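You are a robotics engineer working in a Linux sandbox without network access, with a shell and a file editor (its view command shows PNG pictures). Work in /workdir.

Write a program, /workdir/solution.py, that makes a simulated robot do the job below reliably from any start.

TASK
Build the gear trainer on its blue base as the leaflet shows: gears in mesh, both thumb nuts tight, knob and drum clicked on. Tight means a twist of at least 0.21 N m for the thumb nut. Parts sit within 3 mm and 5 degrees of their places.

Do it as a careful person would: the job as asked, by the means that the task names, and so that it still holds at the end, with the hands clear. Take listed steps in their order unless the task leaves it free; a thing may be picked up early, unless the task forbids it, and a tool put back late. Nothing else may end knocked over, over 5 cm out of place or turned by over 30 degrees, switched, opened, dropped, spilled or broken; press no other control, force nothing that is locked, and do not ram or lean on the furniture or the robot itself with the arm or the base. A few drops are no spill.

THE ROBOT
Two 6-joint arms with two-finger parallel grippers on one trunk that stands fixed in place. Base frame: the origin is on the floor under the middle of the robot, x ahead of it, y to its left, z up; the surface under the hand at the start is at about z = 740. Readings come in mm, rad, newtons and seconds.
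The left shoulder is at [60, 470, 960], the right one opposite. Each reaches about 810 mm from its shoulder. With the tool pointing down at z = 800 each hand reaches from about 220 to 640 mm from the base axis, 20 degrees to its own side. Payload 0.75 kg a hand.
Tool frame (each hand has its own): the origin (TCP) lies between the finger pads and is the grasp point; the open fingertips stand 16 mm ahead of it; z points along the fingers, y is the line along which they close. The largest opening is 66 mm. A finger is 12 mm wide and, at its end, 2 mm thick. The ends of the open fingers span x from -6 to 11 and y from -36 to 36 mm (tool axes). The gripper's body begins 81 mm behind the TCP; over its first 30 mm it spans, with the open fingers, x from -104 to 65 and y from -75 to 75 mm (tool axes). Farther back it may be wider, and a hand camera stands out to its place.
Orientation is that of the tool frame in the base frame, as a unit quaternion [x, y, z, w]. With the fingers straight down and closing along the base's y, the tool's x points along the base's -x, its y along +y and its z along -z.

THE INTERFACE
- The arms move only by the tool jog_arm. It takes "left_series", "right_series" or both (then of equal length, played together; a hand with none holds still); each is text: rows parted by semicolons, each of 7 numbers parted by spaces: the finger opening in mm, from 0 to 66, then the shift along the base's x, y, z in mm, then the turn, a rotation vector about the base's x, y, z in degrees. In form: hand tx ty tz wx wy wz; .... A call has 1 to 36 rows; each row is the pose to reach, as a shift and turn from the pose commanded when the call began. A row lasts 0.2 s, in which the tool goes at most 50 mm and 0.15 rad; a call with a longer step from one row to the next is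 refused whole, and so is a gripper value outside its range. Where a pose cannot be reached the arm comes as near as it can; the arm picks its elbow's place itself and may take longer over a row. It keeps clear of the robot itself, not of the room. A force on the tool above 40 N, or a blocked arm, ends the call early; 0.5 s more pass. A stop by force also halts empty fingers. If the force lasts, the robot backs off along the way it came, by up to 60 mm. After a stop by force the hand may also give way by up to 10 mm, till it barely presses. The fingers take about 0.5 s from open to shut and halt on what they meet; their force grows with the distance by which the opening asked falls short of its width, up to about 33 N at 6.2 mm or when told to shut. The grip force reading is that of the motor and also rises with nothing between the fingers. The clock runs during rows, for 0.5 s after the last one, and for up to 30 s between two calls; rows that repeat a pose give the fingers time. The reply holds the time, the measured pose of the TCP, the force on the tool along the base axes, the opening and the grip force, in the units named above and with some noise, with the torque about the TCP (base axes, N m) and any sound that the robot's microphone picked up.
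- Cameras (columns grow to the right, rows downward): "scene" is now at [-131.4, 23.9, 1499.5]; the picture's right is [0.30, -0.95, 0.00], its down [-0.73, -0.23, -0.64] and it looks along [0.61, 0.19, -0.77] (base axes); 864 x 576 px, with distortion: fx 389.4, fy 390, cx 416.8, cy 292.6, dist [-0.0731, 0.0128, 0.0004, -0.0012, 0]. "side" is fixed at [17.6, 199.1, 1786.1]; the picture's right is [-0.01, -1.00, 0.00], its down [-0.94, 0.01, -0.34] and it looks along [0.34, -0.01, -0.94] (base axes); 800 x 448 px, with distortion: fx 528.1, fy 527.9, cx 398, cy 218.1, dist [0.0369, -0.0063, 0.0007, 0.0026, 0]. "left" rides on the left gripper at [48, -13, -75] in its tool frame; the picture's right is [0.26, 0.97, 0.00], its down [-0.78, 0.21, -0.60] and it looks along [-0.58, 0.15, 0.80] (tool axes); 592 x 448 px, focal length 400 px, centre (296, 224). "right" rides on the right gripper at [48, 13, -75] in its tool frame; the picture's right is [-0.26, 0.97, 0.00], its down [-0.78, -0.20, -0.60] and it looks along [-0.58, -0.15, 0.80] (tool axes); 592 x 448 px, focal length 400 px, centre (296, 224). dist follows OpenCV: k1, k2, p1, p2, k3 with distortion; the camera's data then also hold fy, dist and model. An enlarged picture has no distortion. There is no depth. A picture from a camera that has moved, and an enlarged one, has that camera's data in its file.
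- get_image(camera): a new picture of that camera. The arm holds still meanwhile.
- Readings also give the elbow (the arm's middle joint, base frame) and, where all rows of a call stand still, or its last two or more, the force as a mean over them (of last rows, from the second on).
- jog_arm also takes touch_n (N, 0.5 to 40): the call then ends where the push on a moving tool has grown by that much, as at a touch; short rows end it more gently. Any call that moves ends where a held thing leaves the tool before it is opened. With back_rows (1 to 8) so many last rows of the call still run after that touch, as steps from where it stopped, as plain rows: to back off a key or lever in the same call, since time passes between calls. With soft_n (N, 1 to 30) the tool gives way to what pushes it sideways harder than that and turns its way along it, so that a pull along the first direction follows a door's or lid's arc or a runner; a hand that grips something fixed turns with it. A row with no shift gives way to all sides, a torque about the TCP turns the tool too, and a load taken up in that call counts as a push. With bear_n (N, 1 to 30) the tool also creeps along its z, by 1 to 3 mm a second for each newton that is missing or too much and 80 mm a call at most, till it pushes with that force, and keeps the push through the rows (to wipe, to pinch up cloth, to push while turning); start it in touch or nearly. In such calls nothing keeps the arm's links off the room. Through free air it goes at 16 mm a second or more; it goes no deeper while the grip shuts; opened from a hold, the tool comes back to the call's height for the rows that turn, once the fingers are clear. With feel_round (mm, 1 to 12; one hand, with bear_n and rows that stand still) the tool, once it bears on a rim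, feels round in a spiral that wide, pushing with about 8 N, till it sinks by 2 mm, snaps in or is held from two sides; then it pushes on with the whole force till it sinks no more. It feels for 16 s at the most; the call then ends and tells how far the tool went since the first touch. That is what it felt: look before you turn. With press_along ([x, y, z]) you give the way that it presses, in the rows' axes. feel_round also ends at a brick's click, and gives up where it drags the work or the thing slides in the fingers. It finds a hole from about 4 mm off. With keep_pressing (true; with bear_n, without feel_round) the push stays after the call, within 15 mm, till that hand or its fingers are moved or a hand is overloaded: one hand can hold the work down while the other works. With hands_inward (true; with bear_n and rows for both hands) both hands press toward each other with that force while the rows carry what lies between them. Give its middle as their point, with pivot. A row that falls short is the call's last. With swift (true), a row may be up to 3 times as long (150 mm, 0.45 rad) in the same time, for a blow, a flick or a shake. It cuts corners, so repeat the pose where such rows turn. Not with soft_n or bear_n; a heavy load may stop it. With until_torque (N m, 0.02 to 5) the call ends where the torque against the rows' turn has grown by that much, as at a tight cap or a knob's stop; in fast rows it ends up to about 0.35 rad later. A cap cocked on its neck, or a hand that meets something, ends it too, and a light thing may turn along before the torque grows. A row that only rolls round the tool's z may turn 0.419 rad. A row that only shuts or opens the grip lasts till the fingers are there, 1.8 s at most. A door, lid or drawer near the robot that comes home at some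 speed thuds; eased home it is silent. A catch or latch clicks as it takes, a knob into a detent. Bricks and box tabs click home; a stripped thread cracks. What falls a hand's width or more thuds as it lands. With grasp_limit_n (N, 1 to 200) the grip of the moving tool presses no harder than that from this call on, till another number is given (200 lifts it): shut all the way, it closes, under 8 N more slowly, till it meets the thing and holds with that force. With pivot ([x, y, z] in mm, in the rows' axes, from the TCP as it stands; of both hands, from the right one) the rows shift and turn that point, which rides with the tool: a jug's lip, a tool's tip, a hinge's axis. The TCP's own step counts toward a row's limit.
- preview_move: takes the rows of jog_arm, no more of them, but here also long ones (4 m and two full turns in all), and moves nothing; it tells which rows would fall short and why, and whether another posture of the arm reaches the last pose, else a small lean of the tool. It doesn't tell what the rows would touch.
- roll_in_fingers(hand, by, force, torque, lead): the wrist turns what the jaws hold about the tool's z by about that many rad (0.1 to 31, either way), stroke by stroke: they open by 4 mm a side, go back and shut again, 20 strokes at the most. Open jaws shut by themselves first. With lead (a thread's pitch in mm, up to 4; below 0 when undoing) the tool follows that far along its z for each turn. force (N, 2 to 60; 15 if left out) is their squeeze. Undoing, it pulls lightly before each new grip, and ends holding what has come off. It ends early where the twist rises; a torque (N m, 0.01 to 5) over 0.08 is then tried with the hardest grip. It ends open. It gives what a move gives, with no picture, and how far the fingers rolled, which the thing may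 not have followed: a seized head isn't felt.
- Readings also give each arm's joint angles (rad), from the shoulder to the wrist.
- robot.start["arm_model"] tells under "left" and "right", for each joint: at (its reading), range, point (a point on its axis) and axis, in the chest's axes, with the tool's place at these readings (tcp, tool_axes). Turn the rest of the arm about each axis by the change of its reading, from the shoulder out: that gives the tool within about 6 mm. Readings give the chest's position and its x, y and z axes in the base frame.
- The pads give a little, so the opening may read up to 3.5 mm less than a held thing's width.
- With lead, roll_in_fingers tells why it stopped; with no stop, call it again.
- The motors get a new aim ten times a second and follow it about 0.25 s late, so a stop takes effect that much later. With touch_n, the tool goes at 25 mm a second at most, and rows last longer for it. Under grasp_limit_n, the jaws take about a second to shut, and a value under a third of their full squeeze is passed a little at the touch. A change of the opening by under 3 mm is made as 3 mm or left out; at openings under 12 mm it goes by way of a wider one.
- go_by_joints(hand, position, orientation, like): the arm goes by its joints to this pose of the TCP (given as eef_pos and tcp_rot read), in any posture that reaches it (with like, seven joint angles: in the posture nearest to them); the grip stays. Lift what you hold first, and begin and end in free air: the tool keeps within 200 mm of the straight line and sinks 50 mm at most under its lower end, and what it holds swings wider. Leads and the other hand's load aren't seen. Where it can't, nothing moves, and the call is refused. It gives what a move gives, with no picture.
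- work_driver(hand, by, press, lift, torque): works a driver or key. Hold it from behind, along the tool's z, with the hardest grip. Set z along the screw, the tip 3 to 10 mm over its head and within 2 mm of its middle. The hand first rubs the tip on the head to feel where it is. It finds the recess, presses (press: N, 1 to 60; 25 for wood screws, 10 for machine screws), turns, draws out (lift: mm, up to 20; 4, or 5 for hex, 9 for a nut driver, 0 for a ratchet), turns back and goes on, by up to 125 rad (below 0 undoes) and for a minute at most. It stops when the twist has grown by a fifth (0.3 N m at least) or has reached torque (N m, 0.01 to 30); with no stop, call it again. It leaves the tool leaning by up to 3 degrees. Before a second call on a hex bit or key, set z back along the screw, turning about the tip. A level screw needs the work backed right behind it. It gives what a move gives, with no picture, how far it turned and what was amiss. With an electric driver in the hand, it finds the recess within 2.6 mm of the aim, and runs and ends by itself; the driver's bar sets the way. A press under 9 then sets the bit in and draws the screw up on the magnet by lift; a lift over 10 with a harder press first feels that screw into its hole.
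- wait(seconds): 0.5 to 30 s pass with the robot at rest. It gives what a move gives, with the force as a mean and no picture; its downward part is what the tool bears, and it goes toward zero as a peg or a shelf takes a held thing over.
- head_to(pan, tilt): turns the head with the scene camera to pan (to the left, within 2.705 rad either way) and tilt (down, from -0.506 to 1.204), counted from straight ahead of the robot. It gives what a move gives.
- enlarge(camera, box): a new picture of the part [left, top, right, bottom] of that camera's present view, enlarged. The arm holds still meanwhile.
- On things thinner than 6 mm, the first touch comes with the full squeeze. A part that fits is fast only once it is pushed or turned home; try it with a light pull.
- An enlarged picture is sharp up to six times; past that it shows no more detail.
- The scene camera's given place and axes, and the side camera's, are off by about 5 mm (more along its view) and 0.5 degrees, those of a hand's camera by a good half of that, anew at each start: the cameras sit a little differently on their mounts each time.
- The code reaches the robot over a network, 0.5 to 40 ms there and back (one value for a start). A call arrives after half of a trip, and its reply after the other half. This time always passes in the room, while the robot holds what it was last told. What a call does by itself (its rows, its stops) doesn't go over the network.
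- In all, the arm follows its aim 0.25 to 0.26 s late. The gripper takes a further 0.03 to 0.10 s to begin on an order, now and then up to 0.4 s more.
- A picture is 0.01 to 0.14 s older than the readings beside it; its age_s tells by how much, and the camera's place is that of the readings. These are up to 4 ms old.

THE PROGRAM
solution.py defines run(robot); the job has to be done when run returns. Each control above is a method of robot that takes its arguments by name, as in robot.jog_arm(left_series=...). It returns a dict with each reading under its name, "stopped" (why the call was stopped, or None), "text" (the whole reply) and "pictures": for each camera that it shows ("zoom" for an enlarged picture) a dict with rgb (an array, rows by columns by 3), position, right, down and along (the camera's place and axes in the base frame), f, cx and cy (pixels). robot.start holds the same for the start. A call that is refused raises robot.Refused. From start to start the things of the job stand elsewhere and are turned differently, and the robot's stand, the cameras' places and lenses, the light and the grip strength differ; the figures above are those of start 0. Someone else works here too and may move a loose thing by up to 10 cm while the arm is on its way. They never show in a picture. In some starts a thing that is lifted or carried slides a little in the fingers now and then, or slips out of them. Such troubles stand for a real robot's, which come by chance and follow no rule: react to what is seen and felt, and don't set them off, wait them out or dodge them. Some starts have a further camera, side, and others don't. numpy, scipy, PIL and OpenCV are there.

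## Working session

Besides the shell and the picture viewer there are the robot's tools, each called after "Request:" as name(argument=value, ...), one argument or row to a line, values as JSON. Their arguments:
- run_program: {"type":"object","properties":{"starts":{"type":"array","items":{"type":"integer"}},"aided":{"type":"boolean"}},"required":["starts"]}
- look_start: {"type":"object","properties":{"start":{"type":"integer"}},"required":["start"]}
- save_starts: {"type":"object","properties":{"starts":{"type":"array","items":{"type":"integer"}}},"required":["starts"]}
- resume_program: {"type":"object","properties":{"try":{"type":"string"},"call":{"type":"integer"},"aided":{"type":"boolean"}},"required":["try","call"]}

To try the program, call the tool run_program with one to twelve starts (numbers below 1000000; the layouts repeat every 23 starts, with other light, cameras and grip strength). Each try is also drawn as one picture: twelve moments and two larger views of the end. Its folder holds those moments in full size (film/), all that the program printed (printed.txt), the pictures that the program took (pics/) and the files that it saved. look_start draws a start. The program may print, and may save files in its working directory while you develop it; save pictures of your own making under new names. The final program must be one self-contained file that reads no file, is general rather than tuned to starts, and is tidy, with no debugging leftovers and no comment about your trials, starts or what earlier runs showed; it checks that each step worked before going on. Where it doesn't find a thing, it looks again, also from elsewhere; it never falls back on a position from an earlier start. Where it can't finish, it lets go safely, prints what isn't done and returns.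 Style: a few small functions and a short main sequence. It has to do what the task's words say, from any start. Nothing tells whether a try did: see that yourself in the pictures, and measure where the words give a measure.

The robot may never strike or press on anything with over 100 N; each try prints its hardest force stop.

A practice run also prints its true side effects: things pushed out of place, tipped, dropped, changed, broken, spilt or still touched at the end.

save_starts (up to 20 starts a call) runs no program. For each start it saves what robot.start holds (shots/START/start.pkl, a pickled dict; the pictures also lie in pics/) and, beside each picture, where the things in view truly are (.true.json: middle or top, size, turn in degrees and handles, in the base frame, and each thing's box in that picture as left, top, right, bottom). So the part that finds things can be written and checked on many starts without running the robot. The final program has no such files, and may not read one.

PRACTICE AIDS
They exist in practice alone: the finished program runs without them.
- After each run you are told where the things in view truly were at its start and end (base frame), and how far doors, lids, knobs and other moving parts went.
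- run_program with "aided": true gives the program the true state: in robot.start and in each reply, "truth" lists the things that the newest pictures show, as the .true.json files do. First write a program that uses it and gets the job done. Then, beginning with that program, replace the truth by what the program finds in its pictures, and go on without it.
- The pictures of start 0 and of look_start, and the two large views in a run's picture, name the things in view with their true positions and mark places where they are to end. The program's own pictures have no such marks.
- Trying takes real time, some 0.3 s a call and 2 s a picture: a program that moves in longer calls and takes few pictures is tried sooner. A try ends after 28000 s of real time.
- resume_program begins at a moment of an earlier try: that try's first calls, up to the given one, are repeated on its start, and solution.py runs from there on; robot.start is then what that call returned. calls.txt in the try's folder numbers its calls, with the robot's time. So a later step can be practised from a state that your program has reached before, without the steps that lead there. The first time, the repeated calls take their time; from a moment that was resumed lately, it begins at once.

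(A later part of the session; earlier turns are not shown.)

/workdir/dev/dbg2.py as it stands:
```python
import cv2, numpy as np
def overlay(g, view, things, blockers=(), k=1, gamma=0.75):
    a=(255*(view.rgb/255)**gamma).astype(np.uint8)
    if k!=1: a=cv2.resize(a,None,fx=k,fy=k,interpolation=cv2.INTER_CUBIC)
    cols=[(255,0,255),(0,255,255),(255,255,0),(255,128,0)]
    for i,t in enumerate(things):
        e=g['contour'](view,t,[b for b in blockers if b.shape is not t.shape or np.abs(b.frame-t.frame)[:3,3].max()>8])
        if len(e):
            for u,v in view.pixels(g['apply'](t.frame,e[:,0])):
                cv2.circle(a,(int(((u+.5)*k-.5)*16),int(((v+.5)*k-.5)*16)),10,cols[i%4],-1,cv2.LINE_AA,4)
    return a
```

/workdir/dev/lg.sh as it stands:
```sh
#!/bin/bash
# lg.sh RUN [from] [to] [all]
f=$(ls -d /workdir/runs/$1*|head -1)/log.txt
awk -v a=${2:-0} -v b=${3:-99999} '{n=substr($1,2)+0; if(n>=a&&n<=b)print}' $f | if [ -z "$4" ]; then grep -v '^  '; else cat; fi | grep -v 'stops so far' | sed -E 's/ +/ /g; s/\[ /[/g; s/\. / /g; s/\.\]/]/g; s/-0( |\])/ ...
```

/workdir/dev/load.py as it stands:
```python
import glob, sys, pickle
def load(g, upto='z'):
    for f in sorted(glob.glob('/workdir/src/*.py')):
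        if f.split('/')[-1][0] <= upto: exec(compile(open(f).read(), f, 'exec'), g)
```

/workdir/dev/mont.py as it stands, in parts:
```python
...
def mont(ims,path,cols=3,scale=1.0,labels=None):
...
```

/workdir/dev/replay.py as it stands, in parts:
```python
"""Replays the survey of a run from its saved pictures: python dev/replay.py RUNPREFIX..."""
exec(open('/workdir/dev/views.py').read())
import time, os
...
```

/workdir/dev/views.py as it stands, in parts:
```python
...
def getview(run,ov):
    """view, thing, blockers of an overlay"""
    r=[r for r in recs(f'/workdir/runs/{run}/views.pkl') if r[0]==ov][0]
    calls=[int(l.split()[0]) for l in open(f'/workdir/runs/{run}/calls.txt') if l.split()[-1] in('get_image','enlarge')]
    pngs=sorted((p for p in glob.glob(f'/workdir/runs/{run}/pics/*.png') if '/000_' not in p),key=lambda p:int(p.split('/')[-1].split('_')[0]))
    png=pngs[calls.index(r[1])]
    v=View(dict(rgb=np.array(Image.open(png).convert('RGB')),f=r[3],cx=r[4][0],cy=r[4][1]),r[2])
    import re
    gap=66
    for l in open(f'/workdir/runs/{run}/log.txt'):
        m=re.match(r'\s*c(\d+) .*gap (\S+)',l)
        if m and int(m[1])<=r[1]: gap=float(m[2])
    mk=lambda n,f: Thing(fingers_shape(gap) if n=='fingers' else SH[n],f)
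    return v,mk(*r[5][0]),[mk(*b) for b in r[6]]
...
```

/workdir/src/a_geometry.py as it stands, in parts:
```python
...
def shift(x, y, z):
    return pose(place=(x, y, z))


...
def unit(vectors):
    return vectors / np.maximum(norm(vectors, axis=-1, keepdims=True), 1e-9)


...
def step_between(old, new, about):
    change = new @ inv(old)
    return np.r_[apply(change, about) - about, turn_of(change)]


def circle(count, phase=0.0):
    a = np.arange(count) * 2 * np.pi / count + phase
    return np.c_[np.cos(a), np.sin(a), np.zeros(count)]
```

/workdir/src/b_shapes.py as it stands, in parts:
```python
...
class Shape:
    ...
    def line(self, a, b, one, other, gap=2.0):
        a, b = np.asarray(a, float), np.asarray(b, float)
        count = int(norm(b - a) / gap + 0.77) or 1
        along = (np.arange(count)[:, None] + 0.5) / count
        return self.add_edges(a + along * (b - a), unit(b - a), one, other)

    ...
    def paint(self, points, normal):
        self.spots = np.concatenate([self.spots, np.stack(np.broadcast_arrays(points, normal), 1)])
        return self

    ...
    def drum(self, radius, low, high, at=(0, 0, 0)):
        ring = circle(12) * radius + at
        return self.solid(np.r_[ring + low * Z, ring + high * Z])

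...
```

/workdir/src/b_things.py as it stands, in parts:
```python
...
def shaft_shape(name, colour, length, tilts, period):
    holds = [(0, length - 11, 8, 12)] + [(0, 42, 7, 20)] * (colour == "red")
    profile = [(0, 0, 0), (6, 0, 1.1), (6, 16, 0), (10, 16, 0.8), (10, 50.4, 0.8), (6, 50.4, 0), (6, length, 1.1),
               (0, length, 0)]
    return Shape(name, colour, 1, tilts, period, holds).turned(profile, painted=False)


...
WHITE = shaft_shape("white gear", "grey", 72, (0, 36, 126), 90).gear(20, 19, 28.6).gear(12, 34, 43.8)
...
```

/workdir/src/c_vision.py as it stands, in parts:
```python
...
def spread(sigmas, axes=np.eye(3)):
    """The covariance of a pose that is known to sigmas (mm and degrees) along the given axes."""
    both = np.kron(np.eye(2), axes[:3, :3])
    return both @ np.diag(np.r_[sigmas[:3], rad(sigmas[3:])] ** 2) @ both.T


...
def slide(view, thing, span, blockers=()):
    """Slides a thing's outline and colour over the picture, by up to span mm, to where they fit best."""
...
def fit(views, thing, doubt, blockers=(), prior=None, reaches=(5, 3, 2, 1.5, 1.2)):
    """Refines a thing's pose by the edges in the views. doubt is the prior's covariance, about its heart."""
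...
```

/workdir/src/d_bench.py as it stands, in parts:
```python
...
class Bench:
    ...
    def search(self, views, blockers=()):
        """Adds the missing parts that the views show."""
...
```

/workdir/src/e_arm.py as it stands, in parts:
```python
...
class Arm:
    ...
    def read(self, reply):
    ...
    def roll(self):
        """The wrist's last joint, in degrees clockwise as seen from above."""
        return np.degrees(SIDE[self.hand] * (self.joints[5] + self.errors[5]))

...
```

View /tmp/a.png

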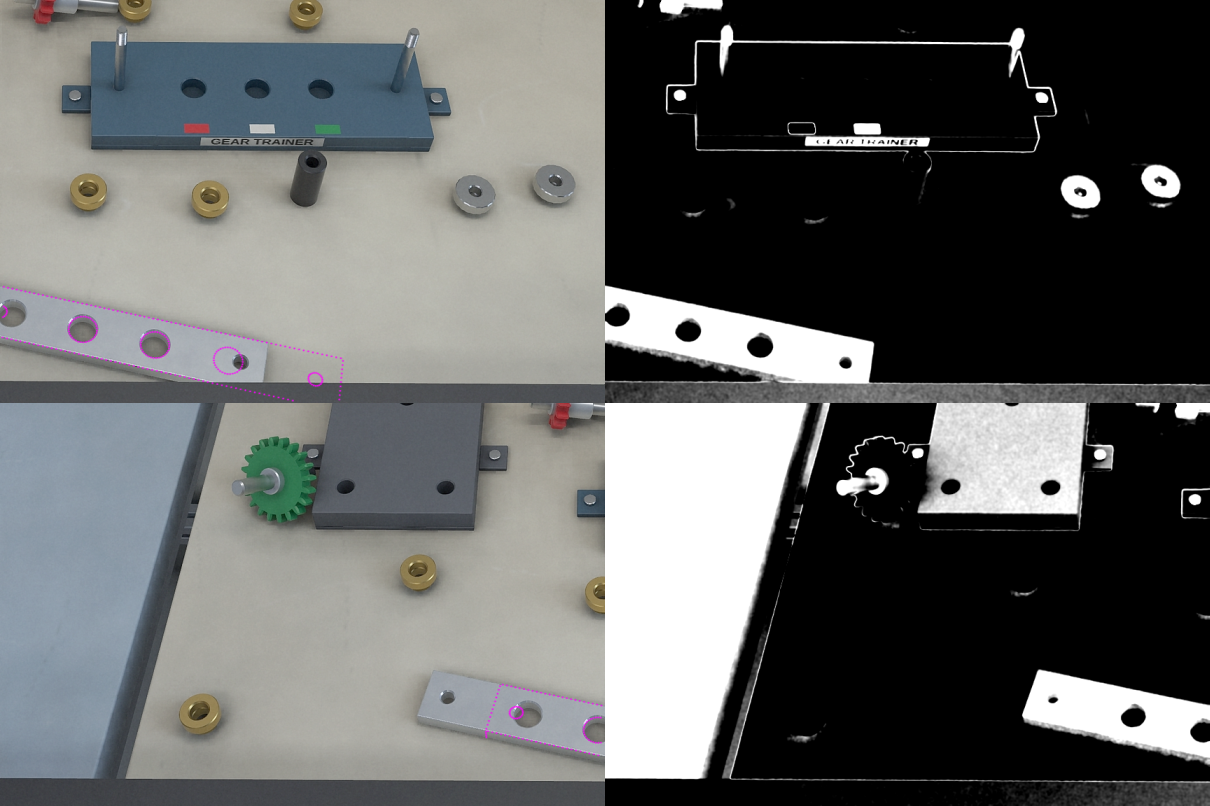

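```bash
cd /workdir && cat > /tmp/t.py <<'EOF'
exec(open('/workdir/dev/views.py').read())
import re
for run in sorted(glob.glob('/workdir/runs/02[13]*')):
    for l in open(run+'/log.txt'):
        m=re.search(r'(sight|load) \w+ bridge .*ov(\d+)',l)
        if not m: continue
        v,t,bl=getview(run.split('/')[-1],int(m[2]))
        r=[slide(v,replace(t,frame=t.frame@shift(0,s,0)),4,bl) for s in (0,-48,48)]
        f=[fit([v],x.thing,spread([2,2,0.3,0.3,0.3,2]),bl) for x in r]
        sc=np.array([x.score for x in r]); fs=np.array([x.score for x in f])
        if sc[0]<sc[1:].max()+0.08 or fs[0]<fs[1:].max()+0.05: print(run[-11:],m[1],m[2],sc,fs)
EOF
python /tmp/t.py
```

```text
/021_start1 sight 093 [0.73 0.39 0.69] [0.72 0.46 0.65]
021_start10 load 092 [0.62 0.55 0.51] [0.6  0.54 0.52]
021_start10 load 094 [0.58 0.5  0.51] [0.6  0.54 0.48]
021_start10 sight 096 [0.71 0.71 0.51] [0.71 0.69 0.56]
/021_start3 sight 093 [0.37 0.31 0.22] [0.68 0.58 0.51]
/021_start3 load 095 [0.5  0.44 0.34] [0.74 0.68 0.54]
/021_start3 load 097 [0.55 0.49 0.35] [0.75 0.71 0.54]
/021_start3 sight 099 [0.57 0.52 0.46] [0.73 0.71 0.63]
/021_start6 sight 090 [0.71 0.37 0.65] [0.76 0.49 0.7 ]
/021_start8 sight 078 [0.51 0.27 0.43] [0.56 0.34 0.46]
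/021_start8 sight 084 [0.69 0.37 0.63] [0.75 0.47 0.72]
/021_start9 sight 106 [0.78 0.61 0.74] [0.62 0.48 0.58]
/021_start9 load 108 [0.53 0.44 0.53] [0.57 0.49 0.57]
/021_start9 load 110 [0.58 0.44 0.57] [0.72 0.53 0.73]
/021_start9 sight 112 [0.79 0.72 0.75] [0.71 0.6  0.67]
023_start24 sight 093 [0.65 0.36 0.59] [0.76 0.5  0.67]
023_start27 sight 101 [0.48 0.29 0.81] [0.55 0.31 0.65]
023_start27 sight 102 [0.48 0.3  0.7 ] [0.47 0.3  0.67]
023_start27 load 105 [0.44 0.24 0.51] [0.44 0.22 0.53]
023_start27 load 108 [0.5  0.25 0.57] [0.47 0.27 0.53]
023_start27 sight 109 [0.69 0.62 0.79] [0.71 0.61 0.84]
023_start27 sight 110 [0.66 0.61 0.74] [0.67 0.59 0.77]
023_start27 load 112 [0.5  0.47 0.59] [0.56 0.52 0.64]
023_start27 load 114 [0.5  0.46 0.6 ] [0.59 0.55 0.67]
023_start27 load 116 [0.55 0.48 0.67] [0.61 0.51 0.74]
023_start27 load 118 [0.54 0.49 0.58] [0.59 0.54 0.66]
023_start27 load 120 [0.35 0.32 0.37] [0.6  0.52 0.65]
023_start27 sight 122 [0.17 0.13 0.16] [0.35 0.3  0.24]
023_start27 sight 124 [0.19 0.16 0.18] [0.38 0.39 0.31]
023_start27 sight 125 [0.04 0.02 0.03] [0.11 0.06 0.1 ]
023_start27 sight 127 [0.2  0.17 0.17] [0.37 0.37 0.29]
023_start30 sight 078 [0.76 0.61 0.74] [0.49 0.43 0.48]
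023_start30 load 080 [0.6  0.5  0.61] [0.55 0.49 0.56]
023_start30 load 082 [0.62 0.51 0.62] [0.6  0.46 0.6 ]
023_start30 sight 084 [0.76 0.71 0.73] [0.69 0.62 0.71]
/023_start5 sight 084 [0.8  0.6  0.67] [0.61 0.47 0.56]
/023_start5 load 086 [0.61 0.55 0.6 ] [0.54 0.52 0.57]
/023_start5 load 088 [0.62 0.57 0.63] [0.65 0.56 0.65]
/023_start5 sight 090 [0.72 0.69 0.59] [0.71 0.67 0.6 ]
```

```bash
cd /workdir && dev/lg.sh 023_start27 95 163 all | cut -c1-170 | grep -v "^ c1\(0[0-3]\|2[5-9]\|3[01]\)" | head -64
```

```text
c95 t193 sight right base span 2.09 rough 0.67 score 0.74 off [-0.1 0.1 0.1 0 0 0 ] [ov035 n95]
c95 t193 sight right bush span 12.75 rough 0.69 score 0.78 off [0.2 -0.2 0.4 -0.1 0 0 ] [ov036 n95]
c95 t193 DONE bush 0.27 0.44 0.09
c95 t193 CHECKPOINT 3 cpu 41.66
c95 t193 LEG white gear 0 [607.2 185.1 766.3] tilt 35.82 left 8.19 last lean 19.18 slack 18
 c97 t203 move right free miss [0.1 -1.5 2.2 0 -0.3 0.1] q [7 3 4.6 -1.4 -3.2 8.7] hd [-1 -1 1 1 1 -1] F [7.7 -1.8 2.5] gap 34.60 
c101 t215 sight left white gear span 20 rough 0.17 score 0.32 off [3.7 -4.1 -0.1 1.5 1.6 1.2] [ov037 n101]
c103 t219 sight left white gear span 7.46 rough 0.25 score 0.36 off [-0.2 0.5 0.9 -0.6 -1.6 -0.8] [ov038 n103]
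 c104 t220 move left free miss [0.9 -0.3 1.3 0.2 -0.1 -0.1] q [-0.6 -3.2 10.3 2.8 -7.4 0.8] hd [1 -1 1 -1 -1 1] F [21.3 -14 -4.7] gap 30.10 
 c105 t222 move left free miss [-0.2 0 -2 0 -0.2 0.2] q [-1 -0.1 -7.6 4.8 10.1 -7.8] hd [-1 1 1 -1 -1 1] F [3.8 -2.9 2.9] gap 30.10 
c106 t223 gripped white gear gap 18.90 force 33.70 in tool [-44.8 -0.1 44.1] planned [-45.4 0 46.1]
c107 t224 TROUBLE the fingers missed the white gear
c107 t224 CHECKPOINT 3 cpu 44.06
 c110 t237 move left free miss [-0.4 -0.3 0.7 0.2 -0.9 -0.2] q [-2.8 13.7 -8.6 2 11.3 0 ] hd [-1 -1 1 1 1 1] F [8.4 0.9 0.7] gap 29.80 
 c112 t244 move right free miss [0.1 0.8 -1.3 -0.1 0.1 -0.2] q [-1.3 -5.5 5.1 0.5 -2.5 -4.3] hd [1 1 1 1 -1 -1] F [1.7 1.3 4.2] gap 65.60 
c113 t244 sight right base span 2.63 rough 0.68 score 0.89 off [0.4 -0.1 -0.2 0 0 0 ] [ov039 n113]
c113 t244 sight right white gear span 12.77 rough 0.02 score 0.07 off [0.1 0.2 4.3 -0.2 0.2 -2.1] [ov040 n113]
 c115 t253 move right free miss [-0.1 0.3 1.8 -0.1 0 0.1] q [-2 3.1 4.2 1.1 -7.1 -0.1] hd [-1 -1 1 1 1 -1] F [8.5 -2.1 2.2] gap 65.60 
c121 t253 LEG white gear 0 [606 185 766.5] tilt 35.95 left 8.32 last lean 20.29 slack 18
 c124 t275 move left free miss [1.5 0.5 -1 0.3 -0.9 0 ] q [-2.7 2.2 -11.6 18 16 -11.8] hd [1 1 1 -1 -1 1] F [1.5 -1.8 4.5] gap 29.80 
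c125 t275 sight left white gear span 20 rough 0.16 score 0.36 off [4.5 -3.5 0.2 0.6 -0.2 -0.5] [ov041 n125]
c127 t278 sight left white gear span 6.43 rough 0.31 score 0.34 off [0.4 -0.1 -0.1 -0.2 0.7 1.1] [ov042 n127]
 c132 t284 move left free miss [0.7 -0.3 2.4 -0.2 -0.4 0 ] q [-0.3 7.3 -7.6 2.6 7.3 -3.5] hd [-1 -1 1 -1 -1 1] F [20.9 -14.8 -4.5] gap 29.80 
c133 t286 gripped white gear gap 10.90 force 32.40 in tool [-47.1 -0.3 47.9] planned [-45.4 0 46.1]
c133 t286 turn 4.01 clash 0.00
 c137 t303 move left free miss [-1.5 0.7 -6.2 0.4 0.1 -0.4] q [-0.4 -8.5 -0.4 -0.8 -3.2 8.2] hd [1 1 -1 1 -1 1] F [-9.8 12.8 3.2] gap 10.90 
c138 t303 sight left base span 5.49 rough 0.38 score 0.83 off [-0.3 2 -1.4 0.4 0.2 0.4] [ov043 n138]
c138 t303 load left white gear first 0.16 score 0.24 off (tool) [-3.8 -0.1 -3.8 -0.2 -5.7 0.3] [ov044 n138]
 c139 t304 move left free miss [1.1 -0.4 1.3 0.3 -0.1 0.6] q [-2 2.8 1.8 13.2 10.3 -16.4] hd [-1 1 1 1 -1 -1] F [0.2 -0.1 2.8] gap 10.90 
c140 t304 sight left base span 2.90 rough 0.41 score 0.83 off [-0.1 0.6 -0.4 0.2 0 0.2] [ov045 n140]
c140 t304 load left white gear first 0.39 score 0.39 off (tool) [0 0 0 0 0 0] [ov046 n140]
 c141 t306 move left free miss [-0.1 0.2 1.3 -0.2 -0.1 -0.1] q [0.7 3.1 -3.7 -7 -1 8.4] hd [-1 1 1 1 -1 -1] F [2.1 -1.6 2.1] gap 10.90 
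 c142 t307 move left free miss [0.4 0.6 -0.2 -0.1 -0.1 0.1] q [0.9 1.3 -4.2 -6.5 1.8 8.5] hd [-1 1 -1 -1 -1 1] F [-6.7 7.8 4.4] gap 10.90 
 c143 t309 move left [0 0 0] miss [0.5 0.5 1.4 0 0 0.2] q [0.6 4.5 -4.3 -0.1 1.9 -1.9] hd [1 1 -1 1 -1 -1] F [-9.3 13.4 5.6] gap 10.90 
c143 t309 sink aim 11.50 at [0.5 0.5 12.9 0 0 0.2] F [-9.3 13.4 5.6]
 c144 t311 move left [0 0 0] miss [2.6 -4 16.2 -1.5 0 0.4] q [0.1 15.5 10.4 -10 -2.2 -10.3] hd [1 1 -1 1 -1 -1] F [-9.8 12.5 11.8] gap 11.20 
c144 t311 sink aim -3 at [2.6 -5.7 13.5 -1.5 0 0.4] F [-9.8 12.5 11.8]
 c145 t316 move left [0 0 0] miss [0.7 -1 5.3 -0.4 -0.1 -0.3] q [1.6 3.3 7.7 1.6 -7.7 -2.2] hd [1 -1 1 1 -1 -1] F [14.2 -15.7 -10 ] gap 11.20 
 c146 t318 move left [0 0 0] miss [2.1 -4 16.3 -1.4 -0.6 0 ] q [-0.4 16.4 9.7 -8.5 -2.9 1.6] hd [-1 -1 1 1 -1 -1] F [12.2 -13.6 -5.9] gap 11.20 
c146 t318 sink aim -3 at [2.8 -5.7 13.6 -1.4 -0.6 0 ] F [12.2 -13.6 -5.9]
 c147 t323 move left [0 0 0] miss [0.2 -0.4 4.4 -0.4 0 -0.3] q [2 4.3 2.3 -3.7 -8.6 3.2] hd [1 -1 1 1 -1 -1] F [13.3 -14.9 -10 ] gap 11.20 
 c148 t325 move left [0 0 0] miss [2.3 -3.1 15.9 -1.6 0.1 0.2] q [1.8 16.5 6.9 -14.6 -7.5 -4.5] hd [1 1 -1 1 -1 -1] F [-9.7 12.5 10.8] gap 11.20 
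c148 t325 sink aim -3 at [2.1 -4.9 13.3 -1.6 0.1 0.2] F [-9.7 12.5 10.8]
 c149 t327 move left free miss [0.2 -0.1 1.1 -0.3 0 0.1] q [0.4 1.5 -2.3 -10.5 0.9 9 ] hd [1 -1 1 -1 1 1] F [10.9 -13.5 -10.8] gap 11.20 
c149 t327 turn 4.49 clash 0.00
c151 t334 TEXT stopped in row 7 (left hand): the force on the tool passed its limit at 40 N
 c151 t334 move left free miss [6.2 0.1 31.8 80.3 -76.5 -116 ] q [227.4 -118.8 557.7 -1447.9 -369.3 -2159.2] hd [1 1 1 -1 -1 1] F [4.2 -7.9 1 ] gap 11.20 stopped in row 7
c151 t334 TROUBLE the left arm was stopped on its way: stopped in row 7 (left hand): the force on the tool passed its limit at 40 N
c151 t334 CHECKPOINT 3 cpu 57.91
c151 t334 turn 0.55 clash 0.00
c152 t336 TEXT stopped in row 7 (left hand): the force on the tool passed its limit at 40 N
 c152 t336 move left free miss [137.7 -324.3 24.7 -48.1 -20.3 28.9] q [-90 -625.5 1242.9 -229.3 348.7 -454.9] hd [-1 1 1 -1 -1 -1] F [-7.7 11.5 -1.2] gap 11.20 stopped in
c152 t336 TROUBLE the left arm was stopped on its way: stopped in row 7 (left hand): the force on the tool passed its limit at 40 N
c152 t336 CHECKPOINT 3 cpu 58.19
c152 t336 turn 0.55 clash 0.00
 c154 t342 move left free miss [-0.5 -1.4 -5.9 0.3 -0.2 0.1] q [-4.9 -14.7 1.9 2.1 11.1 -8.4] hd [-1 1 1 -1 -1 -1] F [1.6 -3.1 3.3] gap 11.20 
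c155 t342 sight left base span 5.09 rough -1.00 score 0.00 off [0 0 0 0 0 0] [ov047 n155]
c155 t342 sight left base span 42.34 rough -1.00 score 0.00 off [0 0 0 -1.5 0 5.8] [ov048 n155]
c155 t342 load left white gear first 0.33 score 0.33 off (tool) [0 0 0 0 0 1.2] [ov049 n155]
 c156 t344 move left free miss [0 -0.6 -0.2 -0.1 0.3 -0.2] q [0.4 -3.2 4.1 -2.7 -3.5 6.3] hd [1 1 1 -1 -1 1] F [1.4 -1.5 2.2] gap 11.20 
c157 t344 sight left base span 5.06 rough -1.00 score 0.00 off [0 0 0 0 0 0] [ov050 n157]
c157 t344 sight left base span 41.92 rough -1.00 score 0.00 off [0 0 0 -1.5 0 5.8] [ov051 n157]
c157 t344 load left white gear first 0.34 score 0.34 off (tool) [0 0 0 0 0 0.2] [ov052 n157]
 c158 t346 move left free miss [-0.9 -0.1 0.2 -0.2 0.2 -0.3] q [-0.5 1.6 -2.2 -2.9 0.6 7.9] hd [1 1 1 -1 -1 1] F [1.7 -1.8 2.2] gap 11.20 
```

```bash
cd /workdir && cat > /tmp/t.py <<'EOF'
exec(open('/workdir/dev/views.py').read())
ims=[]
for ov in (37,41,42,46):
    v,t,bl=getview('023_start27',ov)
    ims.append(overlay(globals(),v,[t],bl,2)[:600,250:950])
mont(ims,'/tmp/a.png',2,1.0)
EOF
python /tmp/t.py
```

```text
(no output)
```

View /tmp/a.png

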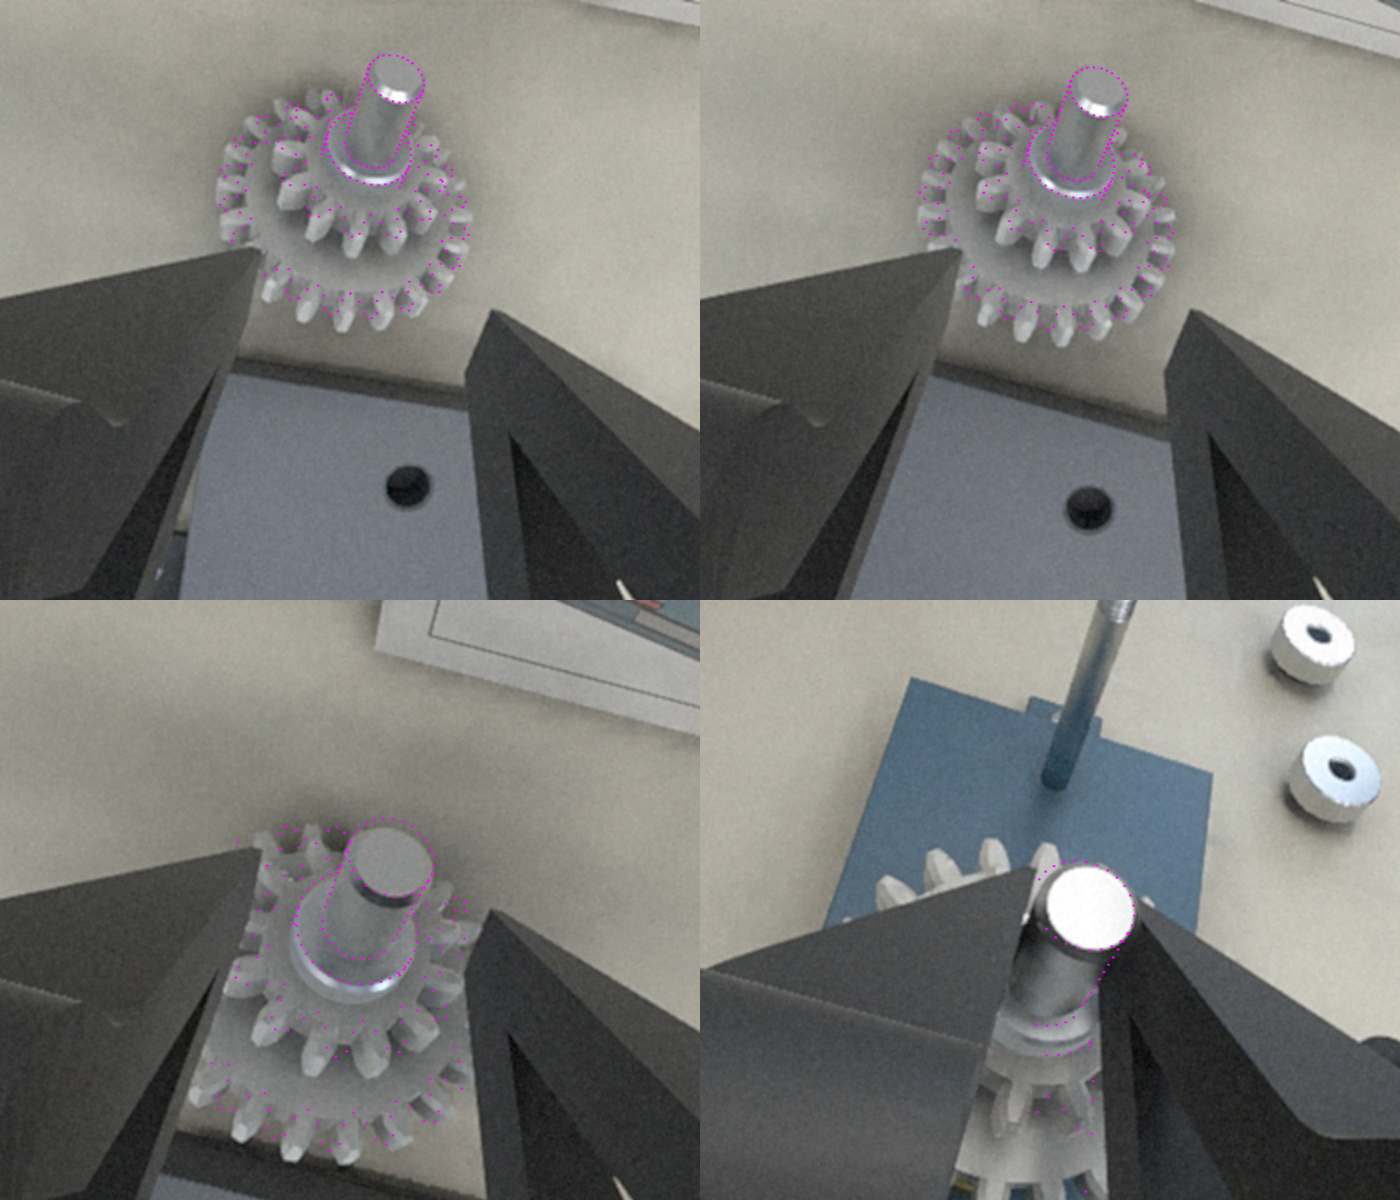

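```bash
cd /workdir && for r in runs/019* runs/021* runs/023*; do echo -n "$(basename $r): "; grep -E "(sight|load) \w+ white gear" $r/log.txt | sed -E 's/.* (sight|load) .*score ([0-9.]+).*/\1\2/; s/sight0/s/; s/load0/l/' | tr '\n' ' '; echo; done
```

```text
019_start0: s.61 s.62 l.56 l.56 s.61 
019_start1: s.55 s.56 l.45 l.56 s.57 
019_start2: s.55 s.45 l.44 l.53 s.58 
019_start4: s.53 s.54 l.48 l.59 l.47 l.59 l.57 l.57 l.50 l.55 l.54 l.62 s.56 s.53 l.44 l.45 s.54 
019_start5: s.56 s.58 l.42 l.49 s.58 
019_start7: s.57 s.53 l.51 l.59 s.60 
021_start1: s.56 s.01 s.55 s.59 l.50 l.51 s.55 
021_start10: s.36 s.40 l.25 l.23 s.50 s.49 l.53 l.64 s.58 
021_start3: s.58 s.54 l.46 l.57 s.59 
021_start6: s.56 s.50 l.49 l.52 s.58 
021_start8: s.45 s.36 l.35 l.35 s.58 
021_start9: s.58 s.49 l.39 l.51 s.50 
023_start11: s.18 s.06 s.13 s.07 s.05 s.26 s.05 s.07 s.30 s.25 s.07 
023_start24: s.60 s.54 l.53 l.54 s.62 
023_start25: s.55 s.49 l.46 l.55 s.59 
023_start27: s.32 s.36 s.07 s.36 s.34 l.24 l.39 l.33 l.34 s.58 s.53 l.58 l.60 s.56 
023_start30: s.53 s.47 l.42 l.54 s.53 
023_start5: s.55 s.57 l.44 l.53 s.57 
```

```bash
cd /workdir && cat > /tmp/t.py <<'EOF'
exec(open('/workdir/dev/views.py').read())
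import re
def gear2(self, teeth, low, high):
    pitch = 1.5 * teeth
    tooth = np.array([(-4.2, -2.3), (0, -2.3), (2.45, -1), (2.45, 1), (0, 2.3), (-4.2, 2.3)]) + (pitch, 0)
    rim = np.concatenate([out * tooth[:, :1] + np.cross(Z, out) * tooth[:, 1:] for out in circle(teeth)])
    walls = unit(np.cross(np.roll(rim, -1, 0) - rim, Z))
    for k, (a, b) in enumerate(zip(rim, np.roll(rim, -1, 0))):
        for height, normal in ((low, -Z), (high, Z)):
            self.line(a + height * Z, b + height * Z, normal, walls[k] if k % 6 in (1,2,3) and MODE>1 else normal, 4.0)
        if k % 6 in (2, 3): self.line(a + low * Z, a + high * Z, walls[k - 1], walls[k], 4.0)
    for height, normal in ((low, -Z), (high, Z)):
        self.paint(circle(teeth) * (pitch - 5) + height * Z, normal)
    self.paint(circle(teeth) * (pitch + 2) + (low + high) / 2 * Z, circle(teeth))
    return self.drum(pitch + 2, low, high)
shapes=[WHITE]
for MODE in (1,2): shapes.append(gear2(gear2(shaft_shape("white gear", "grey", 72, (0, 36, 126), 90),20, 19, 28.6),12, 34, 43.8))
for run in ['023_start27','021_start10','021_start8','021_start9','021_start3']:
    for l in open(f'/workdir/runs/{run}/log.txt'):
        m=re.search(r'(sight|load) \w+ white gear .*score 0.[2-9].*ov(\d+)',l)
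        if not m: continue
        v,t,bl=getview(run,int(m[2])); out=''
        for s in shapes:
            g=replace(t,shape=s)
            f=fit([v],g,spread([3,3,3,3,3,4]),bl,reaches=(6,4,3,2,1.5,1.2))
            d=step_between(t.frame,f.thing.frame,t.heart); d=np.r_[v.frame[:3,:3].T@d[:3],v.frame[:3,:3].T@d[3:]*57.3]
            out+=f' | {f.score:.2f} {d.round(1)}'
        print(run[-7:],m[1][0],m[2],round(t.tilt),out.replace('  ',' '))
EOF
python /tmp/t.py
```

```text
start27 s 037 38  | 0.32 [-0.2 0.1 -0.1 -0.1 -0.5 -0.3] | 0.29 [-0.3 0.2 -0.2 0. -0.9 -1.1] | 0.33 [ 0.4 0.4 -0.7 0.5 -0.3 -2.7]
start27 s 038 36  | 0.44 [ 0.3 0. -1.5 1.2 -0.6 -4.2] | 0.35 [ 0.1 -0.1 -1.6 0.4 0.3 0.5] | 0.41 [ 0.3 -0. -1.6 1.4 -0.7 -4.4]
start27 s 041 36  | 0.37 [ 0.  0.1 -0.6 0.3 0. -0.2] | 0.35 [ 0.2 0.2 -0.9 0.3 0.2 -0.3] | 0.33 [ 0.2 0.3 -1.  0.2 0.2 -0.3]
start27 s 042 37  | 0.34 [ 0. -0. -0.1 0.  0.  0. ] | 0.30 [ 0.1 0.1 -0.5 0. -0. -0.1] | 0.29 [ 0.  0.2 -0.7 0. -0. -0.2]
start27 l 044 6  | 0.39 [-0.3 -0.1 0.1 0.1 -0.6 0. ] | 0.36 [-0.3 -0.2 0.2 0.2 -0.6 -0. ] | 0.36 [-0.4 -0.1 0.1 0.1 -0.6 0.2]
start27 l 046 0  | 0.40 [-0.3 0.1 -0.1 -0.3 -0.5 0.2] | 0.36 [-0.3 0.  0. -0.2 -0.5 0.3] | 0.35 [-0.3 0.  0.1 -0.2 -0.4 0.3]
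start27 l 049 36  | 0.51 [ 0.9 -0.3 -2.1 1.  1. -1.5] | 0.51 [ 0.9 -0.3 -2.1 1.  1. -1.5] | 0.50 [ 0.9 -0.3 -2.1 1.  1. -1.5]
start27 l 052 36  | 0.55 [ 0.9 -0.2 -2.1 0.9 1.2 -1.6] | 0.55 [ 0.9 -0.2 -2.1 0.9 1.2 -1.7] | 0.54 [ 0.9 -0.2 -2.1 0.9 1.2 -1.7]
start27 s 053 36  | 0.58 [-0. -0.1 0.2 0. -0. -0. ] | 0.53 [-0. -0.2 0.5 0.1 -0.1 -0. ] | 0.52 [-0. -0.2 0.6 0.1 -0.1 -0. ]
start27 s 054 37  | 0.53 [ 0. -0.  0.2 0.  0.  0. ] | 0.49 [-0. -0.1 0.3 0.1 -0.  0.1] | 0.49 [ 0. -0.1 0.3 0.1 0.  0. ]
start27 l 056 0  | 0.58 [ 0. -0. -0.4 0.1 1.3 -0.1] | 0.58 [ 0. -0.1 -0.3 0.2 1.3 -0.2] | 0.58 [ 0. -0.1 -0.3 0.2 1.3 -0.2]
start27 l 058 0  | 0.59 [ 0. -0. -0.5 -0.1 1.3 -0.2] | 0.58 [ 0.1 -0.1 -0.3 0.1 1.3 -0.2] | 0.58 [ 0.1 -0.1 -0.3 0.1 1.3 -0.2]
start27 s 060 0  | 0.56 [-0.1 -0. -0.2 0.1 -0.1 -0. ] | 0.54 [-0.1 -0.1 -0.  0.2 -0.1 -0.1] | 0.54 [-0.1 -0.1 -0.  0.2 -0.1 -0.1]
start10 s 037 0  | 0.47 [ 0.5 0.9 -3.3 0.2 0.7 0.4] | 0.47 [ 0.5 1.1 -3.9 0.3 0.7 0.4] | 0.45 [ 0.5 1. -3.6 0.3 0.8 0.4]
start10 s 038 0  | 0.45 [ 0.9 -0.1 -1.5 0.1 1.5 1.3] | 0.38 [ 0.3 0.1 -1. -0.  0.6 0.2] | 0.38 [ 0.3 0.1 -1.1 -0.  0.5 0.2]
start10 l 041 36  | 0.30 [-0.6 -0.1 -1.5 -0.8 -1.  2. ] | 0.29 [ 0.1 -0.6 -0.6 -0.1 -0.5 0.5] | 0.29 [ 0.2 -0.6 -0.7 -0.1 -0.2 1.1]
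start10 l 044 36  | 0.34 [-0.5 -0.1 -1.8 -0.4 -0.7 2.2] | 0.31 [-0.3 -0.6 -0.8 0.1 -1.2 0.4] | 0.33 [-0.4 -0.6 -0.4 -0.1 -1.2 0.4]
start10 s 045 36  | 0.50 [ 0. -0. -0. -0.  0.1 0.2] | 0.47 [ 0. -0.1 0.  0.  0.  0.2] | 0.47 [ 0. -0.1 0.  0.  0.  0.2]
start10 s 046 36  | 0.54 [-0.3 -0. -0.9 0.5 -0.8 0.8] | 0.54 [-0.3 -0. -0.9 0.5 -0.8 0.8] | 0.54 [-0.3 -0. -0.9 0.5 -0.8 0.8]
start10 l 048 0  | 0.62 [ 0. -0. -0. 0. -0. 0.] | 0.62 [ 0. -0. -0. 0. -0. 0.] | 0.62 [ 0. -0. -0. 0. -0. 0.]
start10 l 050 0  | 0.64 [ 0. -0.1 0.1 0.1 0.1 -0. ] | 0.64 [ 0. -0.1 0.1 0.1 0.1 -0. ] | 0.64 [ 0. -0.1 0.1 0.1 0.1 -0. ]
start10 s 052 0  | 0.55 [-0. -0. -0.2 0. -0. -0. ] | 0.55 [-0. -0. -0.2 0. -0. -0. ] | 0.55 [-0. -0. -0.2 0. -0. -0. ]
_start8 s 037 36  | 0.46 [ 0.  0.2 -0.5 -0. -0.  0. ] | 0.45 [ 0.1 0.1 -0.6 0.4 -0.5 0.4] | 0.44 [ 0.1 0.1 -0.6 0.4 -0.4 0.4]
_start8 s 038 36  | 0.35 [-0.  0.1 -0.4 -0.1 -0. -0. ] | 0.31 [-0.  0.1 -0.4 -0.1 -0. -0. ] | 0.31 [-0.  0.1 -0.4 -0.1 -0. -0. ]
_start8 l 040 0  | 0.38 [-0.4 -0. -0.4 -0.1 -0.3 -0.5] | 0.34 [-0.5 -0.1 -0.7 0.2 0.3 -1. ] | 0.33 [-0.5 -0.1 -0.6 0.2 0.3 -1. ]
_start8 l 042 0  | 0.37 [-0.3 0. -0.3 -0.4 1.1 -0.9] | 0.34 [-0.2 0.1 -0.4 -0.5 1.3 -0.8] | 0.33 [-0.2 0.1 -0.3 -0.4 1.3 -0.8]
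_start8 s 044 0  | 0.59 [ 0.3 -0.1 -0.4 0.5 0.6 0.3] | 0.59 [ 0.2 -0.1 -0.4 0.5 0.7 0.2] | 0.59 [ 0.2 -0.1 -0.4 0.5 0.7 0.2]
_start9 s 037 0  | 0.59 [ 0.1 -0.3 0.5 0.3 0.2 0.1] | 0.57 [ 0.1 -0.4 0.5 0.3 0.2 0.1] | 0.57 [ 0.1 -0.4 0.5 0.3 0.2 0.1]
_start9 s 038 0  | 0.52 [ 0.1 -0.7 1.2 0.4 0.3 -0. ] | 0.50 [ 0.1 -0.7 1.3 0.4 0.3 -0. ] | 0.50 [ 0.1 -0.7 1.3 0.4 0.3 -0. ]
_start9 l 040 1  | 0.50 [-0.1 -0.1 0.  0.1 -0.2 -0. ] | 0.45 [-0.1 -0.1 0.2 0.1 -0.2 -0.1] | 0.43 [-0.1 -0.1 0.2 0.1 -0.2 -0.1]
_start9 l 042 0  | 0.51 [-0.1 -0.1 0.1 0.1 -0.2 -0.1] | 0.46 [-0.1 -0.1 0.1 0.1 -0.2 -0.1] | 0.44 [-0.1 -0.1 0.1 0.1 -0.2 -0.1]
_start9 s 044 0  | 0.51 [ 0. -0.  0.  0.  0.1 0. ] | 0.51 [ 0.1 0. -0.  0.  0.1 0. ] | 0.51 [ 0.1 0. -0.  0.  0.1 0. ]
_start3 s 045 0  | 0.56 [ 0.1 -0. -0.1 0.2 0.3 0.2] | 0.53 [ 0.1 -0.1 0.  0.2 0.2 0.1] | 0.52 [ 0.1 -0. -0.  0.2 0.2 0.1]
_start3 s 046 0  | 0.55 [ 0.  0. -0.2 0.1 0.1 0. ] | 0.50 [ 0.  0. -0.2 0.1 0.1 0. ] | 0.50 [ 0.  0. -0.2 0.1 0.1 0. ]
_start3 l 048 2  | 0.56 [-0.  0. -0.2 -0. -0. -0. ] | 0.52 [-0.  0.  0.1 -0. -0.  0. ] | 0.51 [-0.  0.  0.1 -0. -0.  0. ]
_start3 l 050 0  | 0.57 [-0.  0.1 -0.3 -0.1 -0.  0. ] | 0.53 [-0.  0.  0. -0.1 -0. -0. ] | 0.52 [-0.  0.  0. -0.1 -0.  0. ]
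_start3 s 052 0  | 0.59 [ 0. -0.  0.1 0. -0. -0. ] | 0.54 [ 0. -0.1 0.2 0.  0. -0. ] | 0.54 [ 0. -0.1 0.2 0.  0. -0. ]
```

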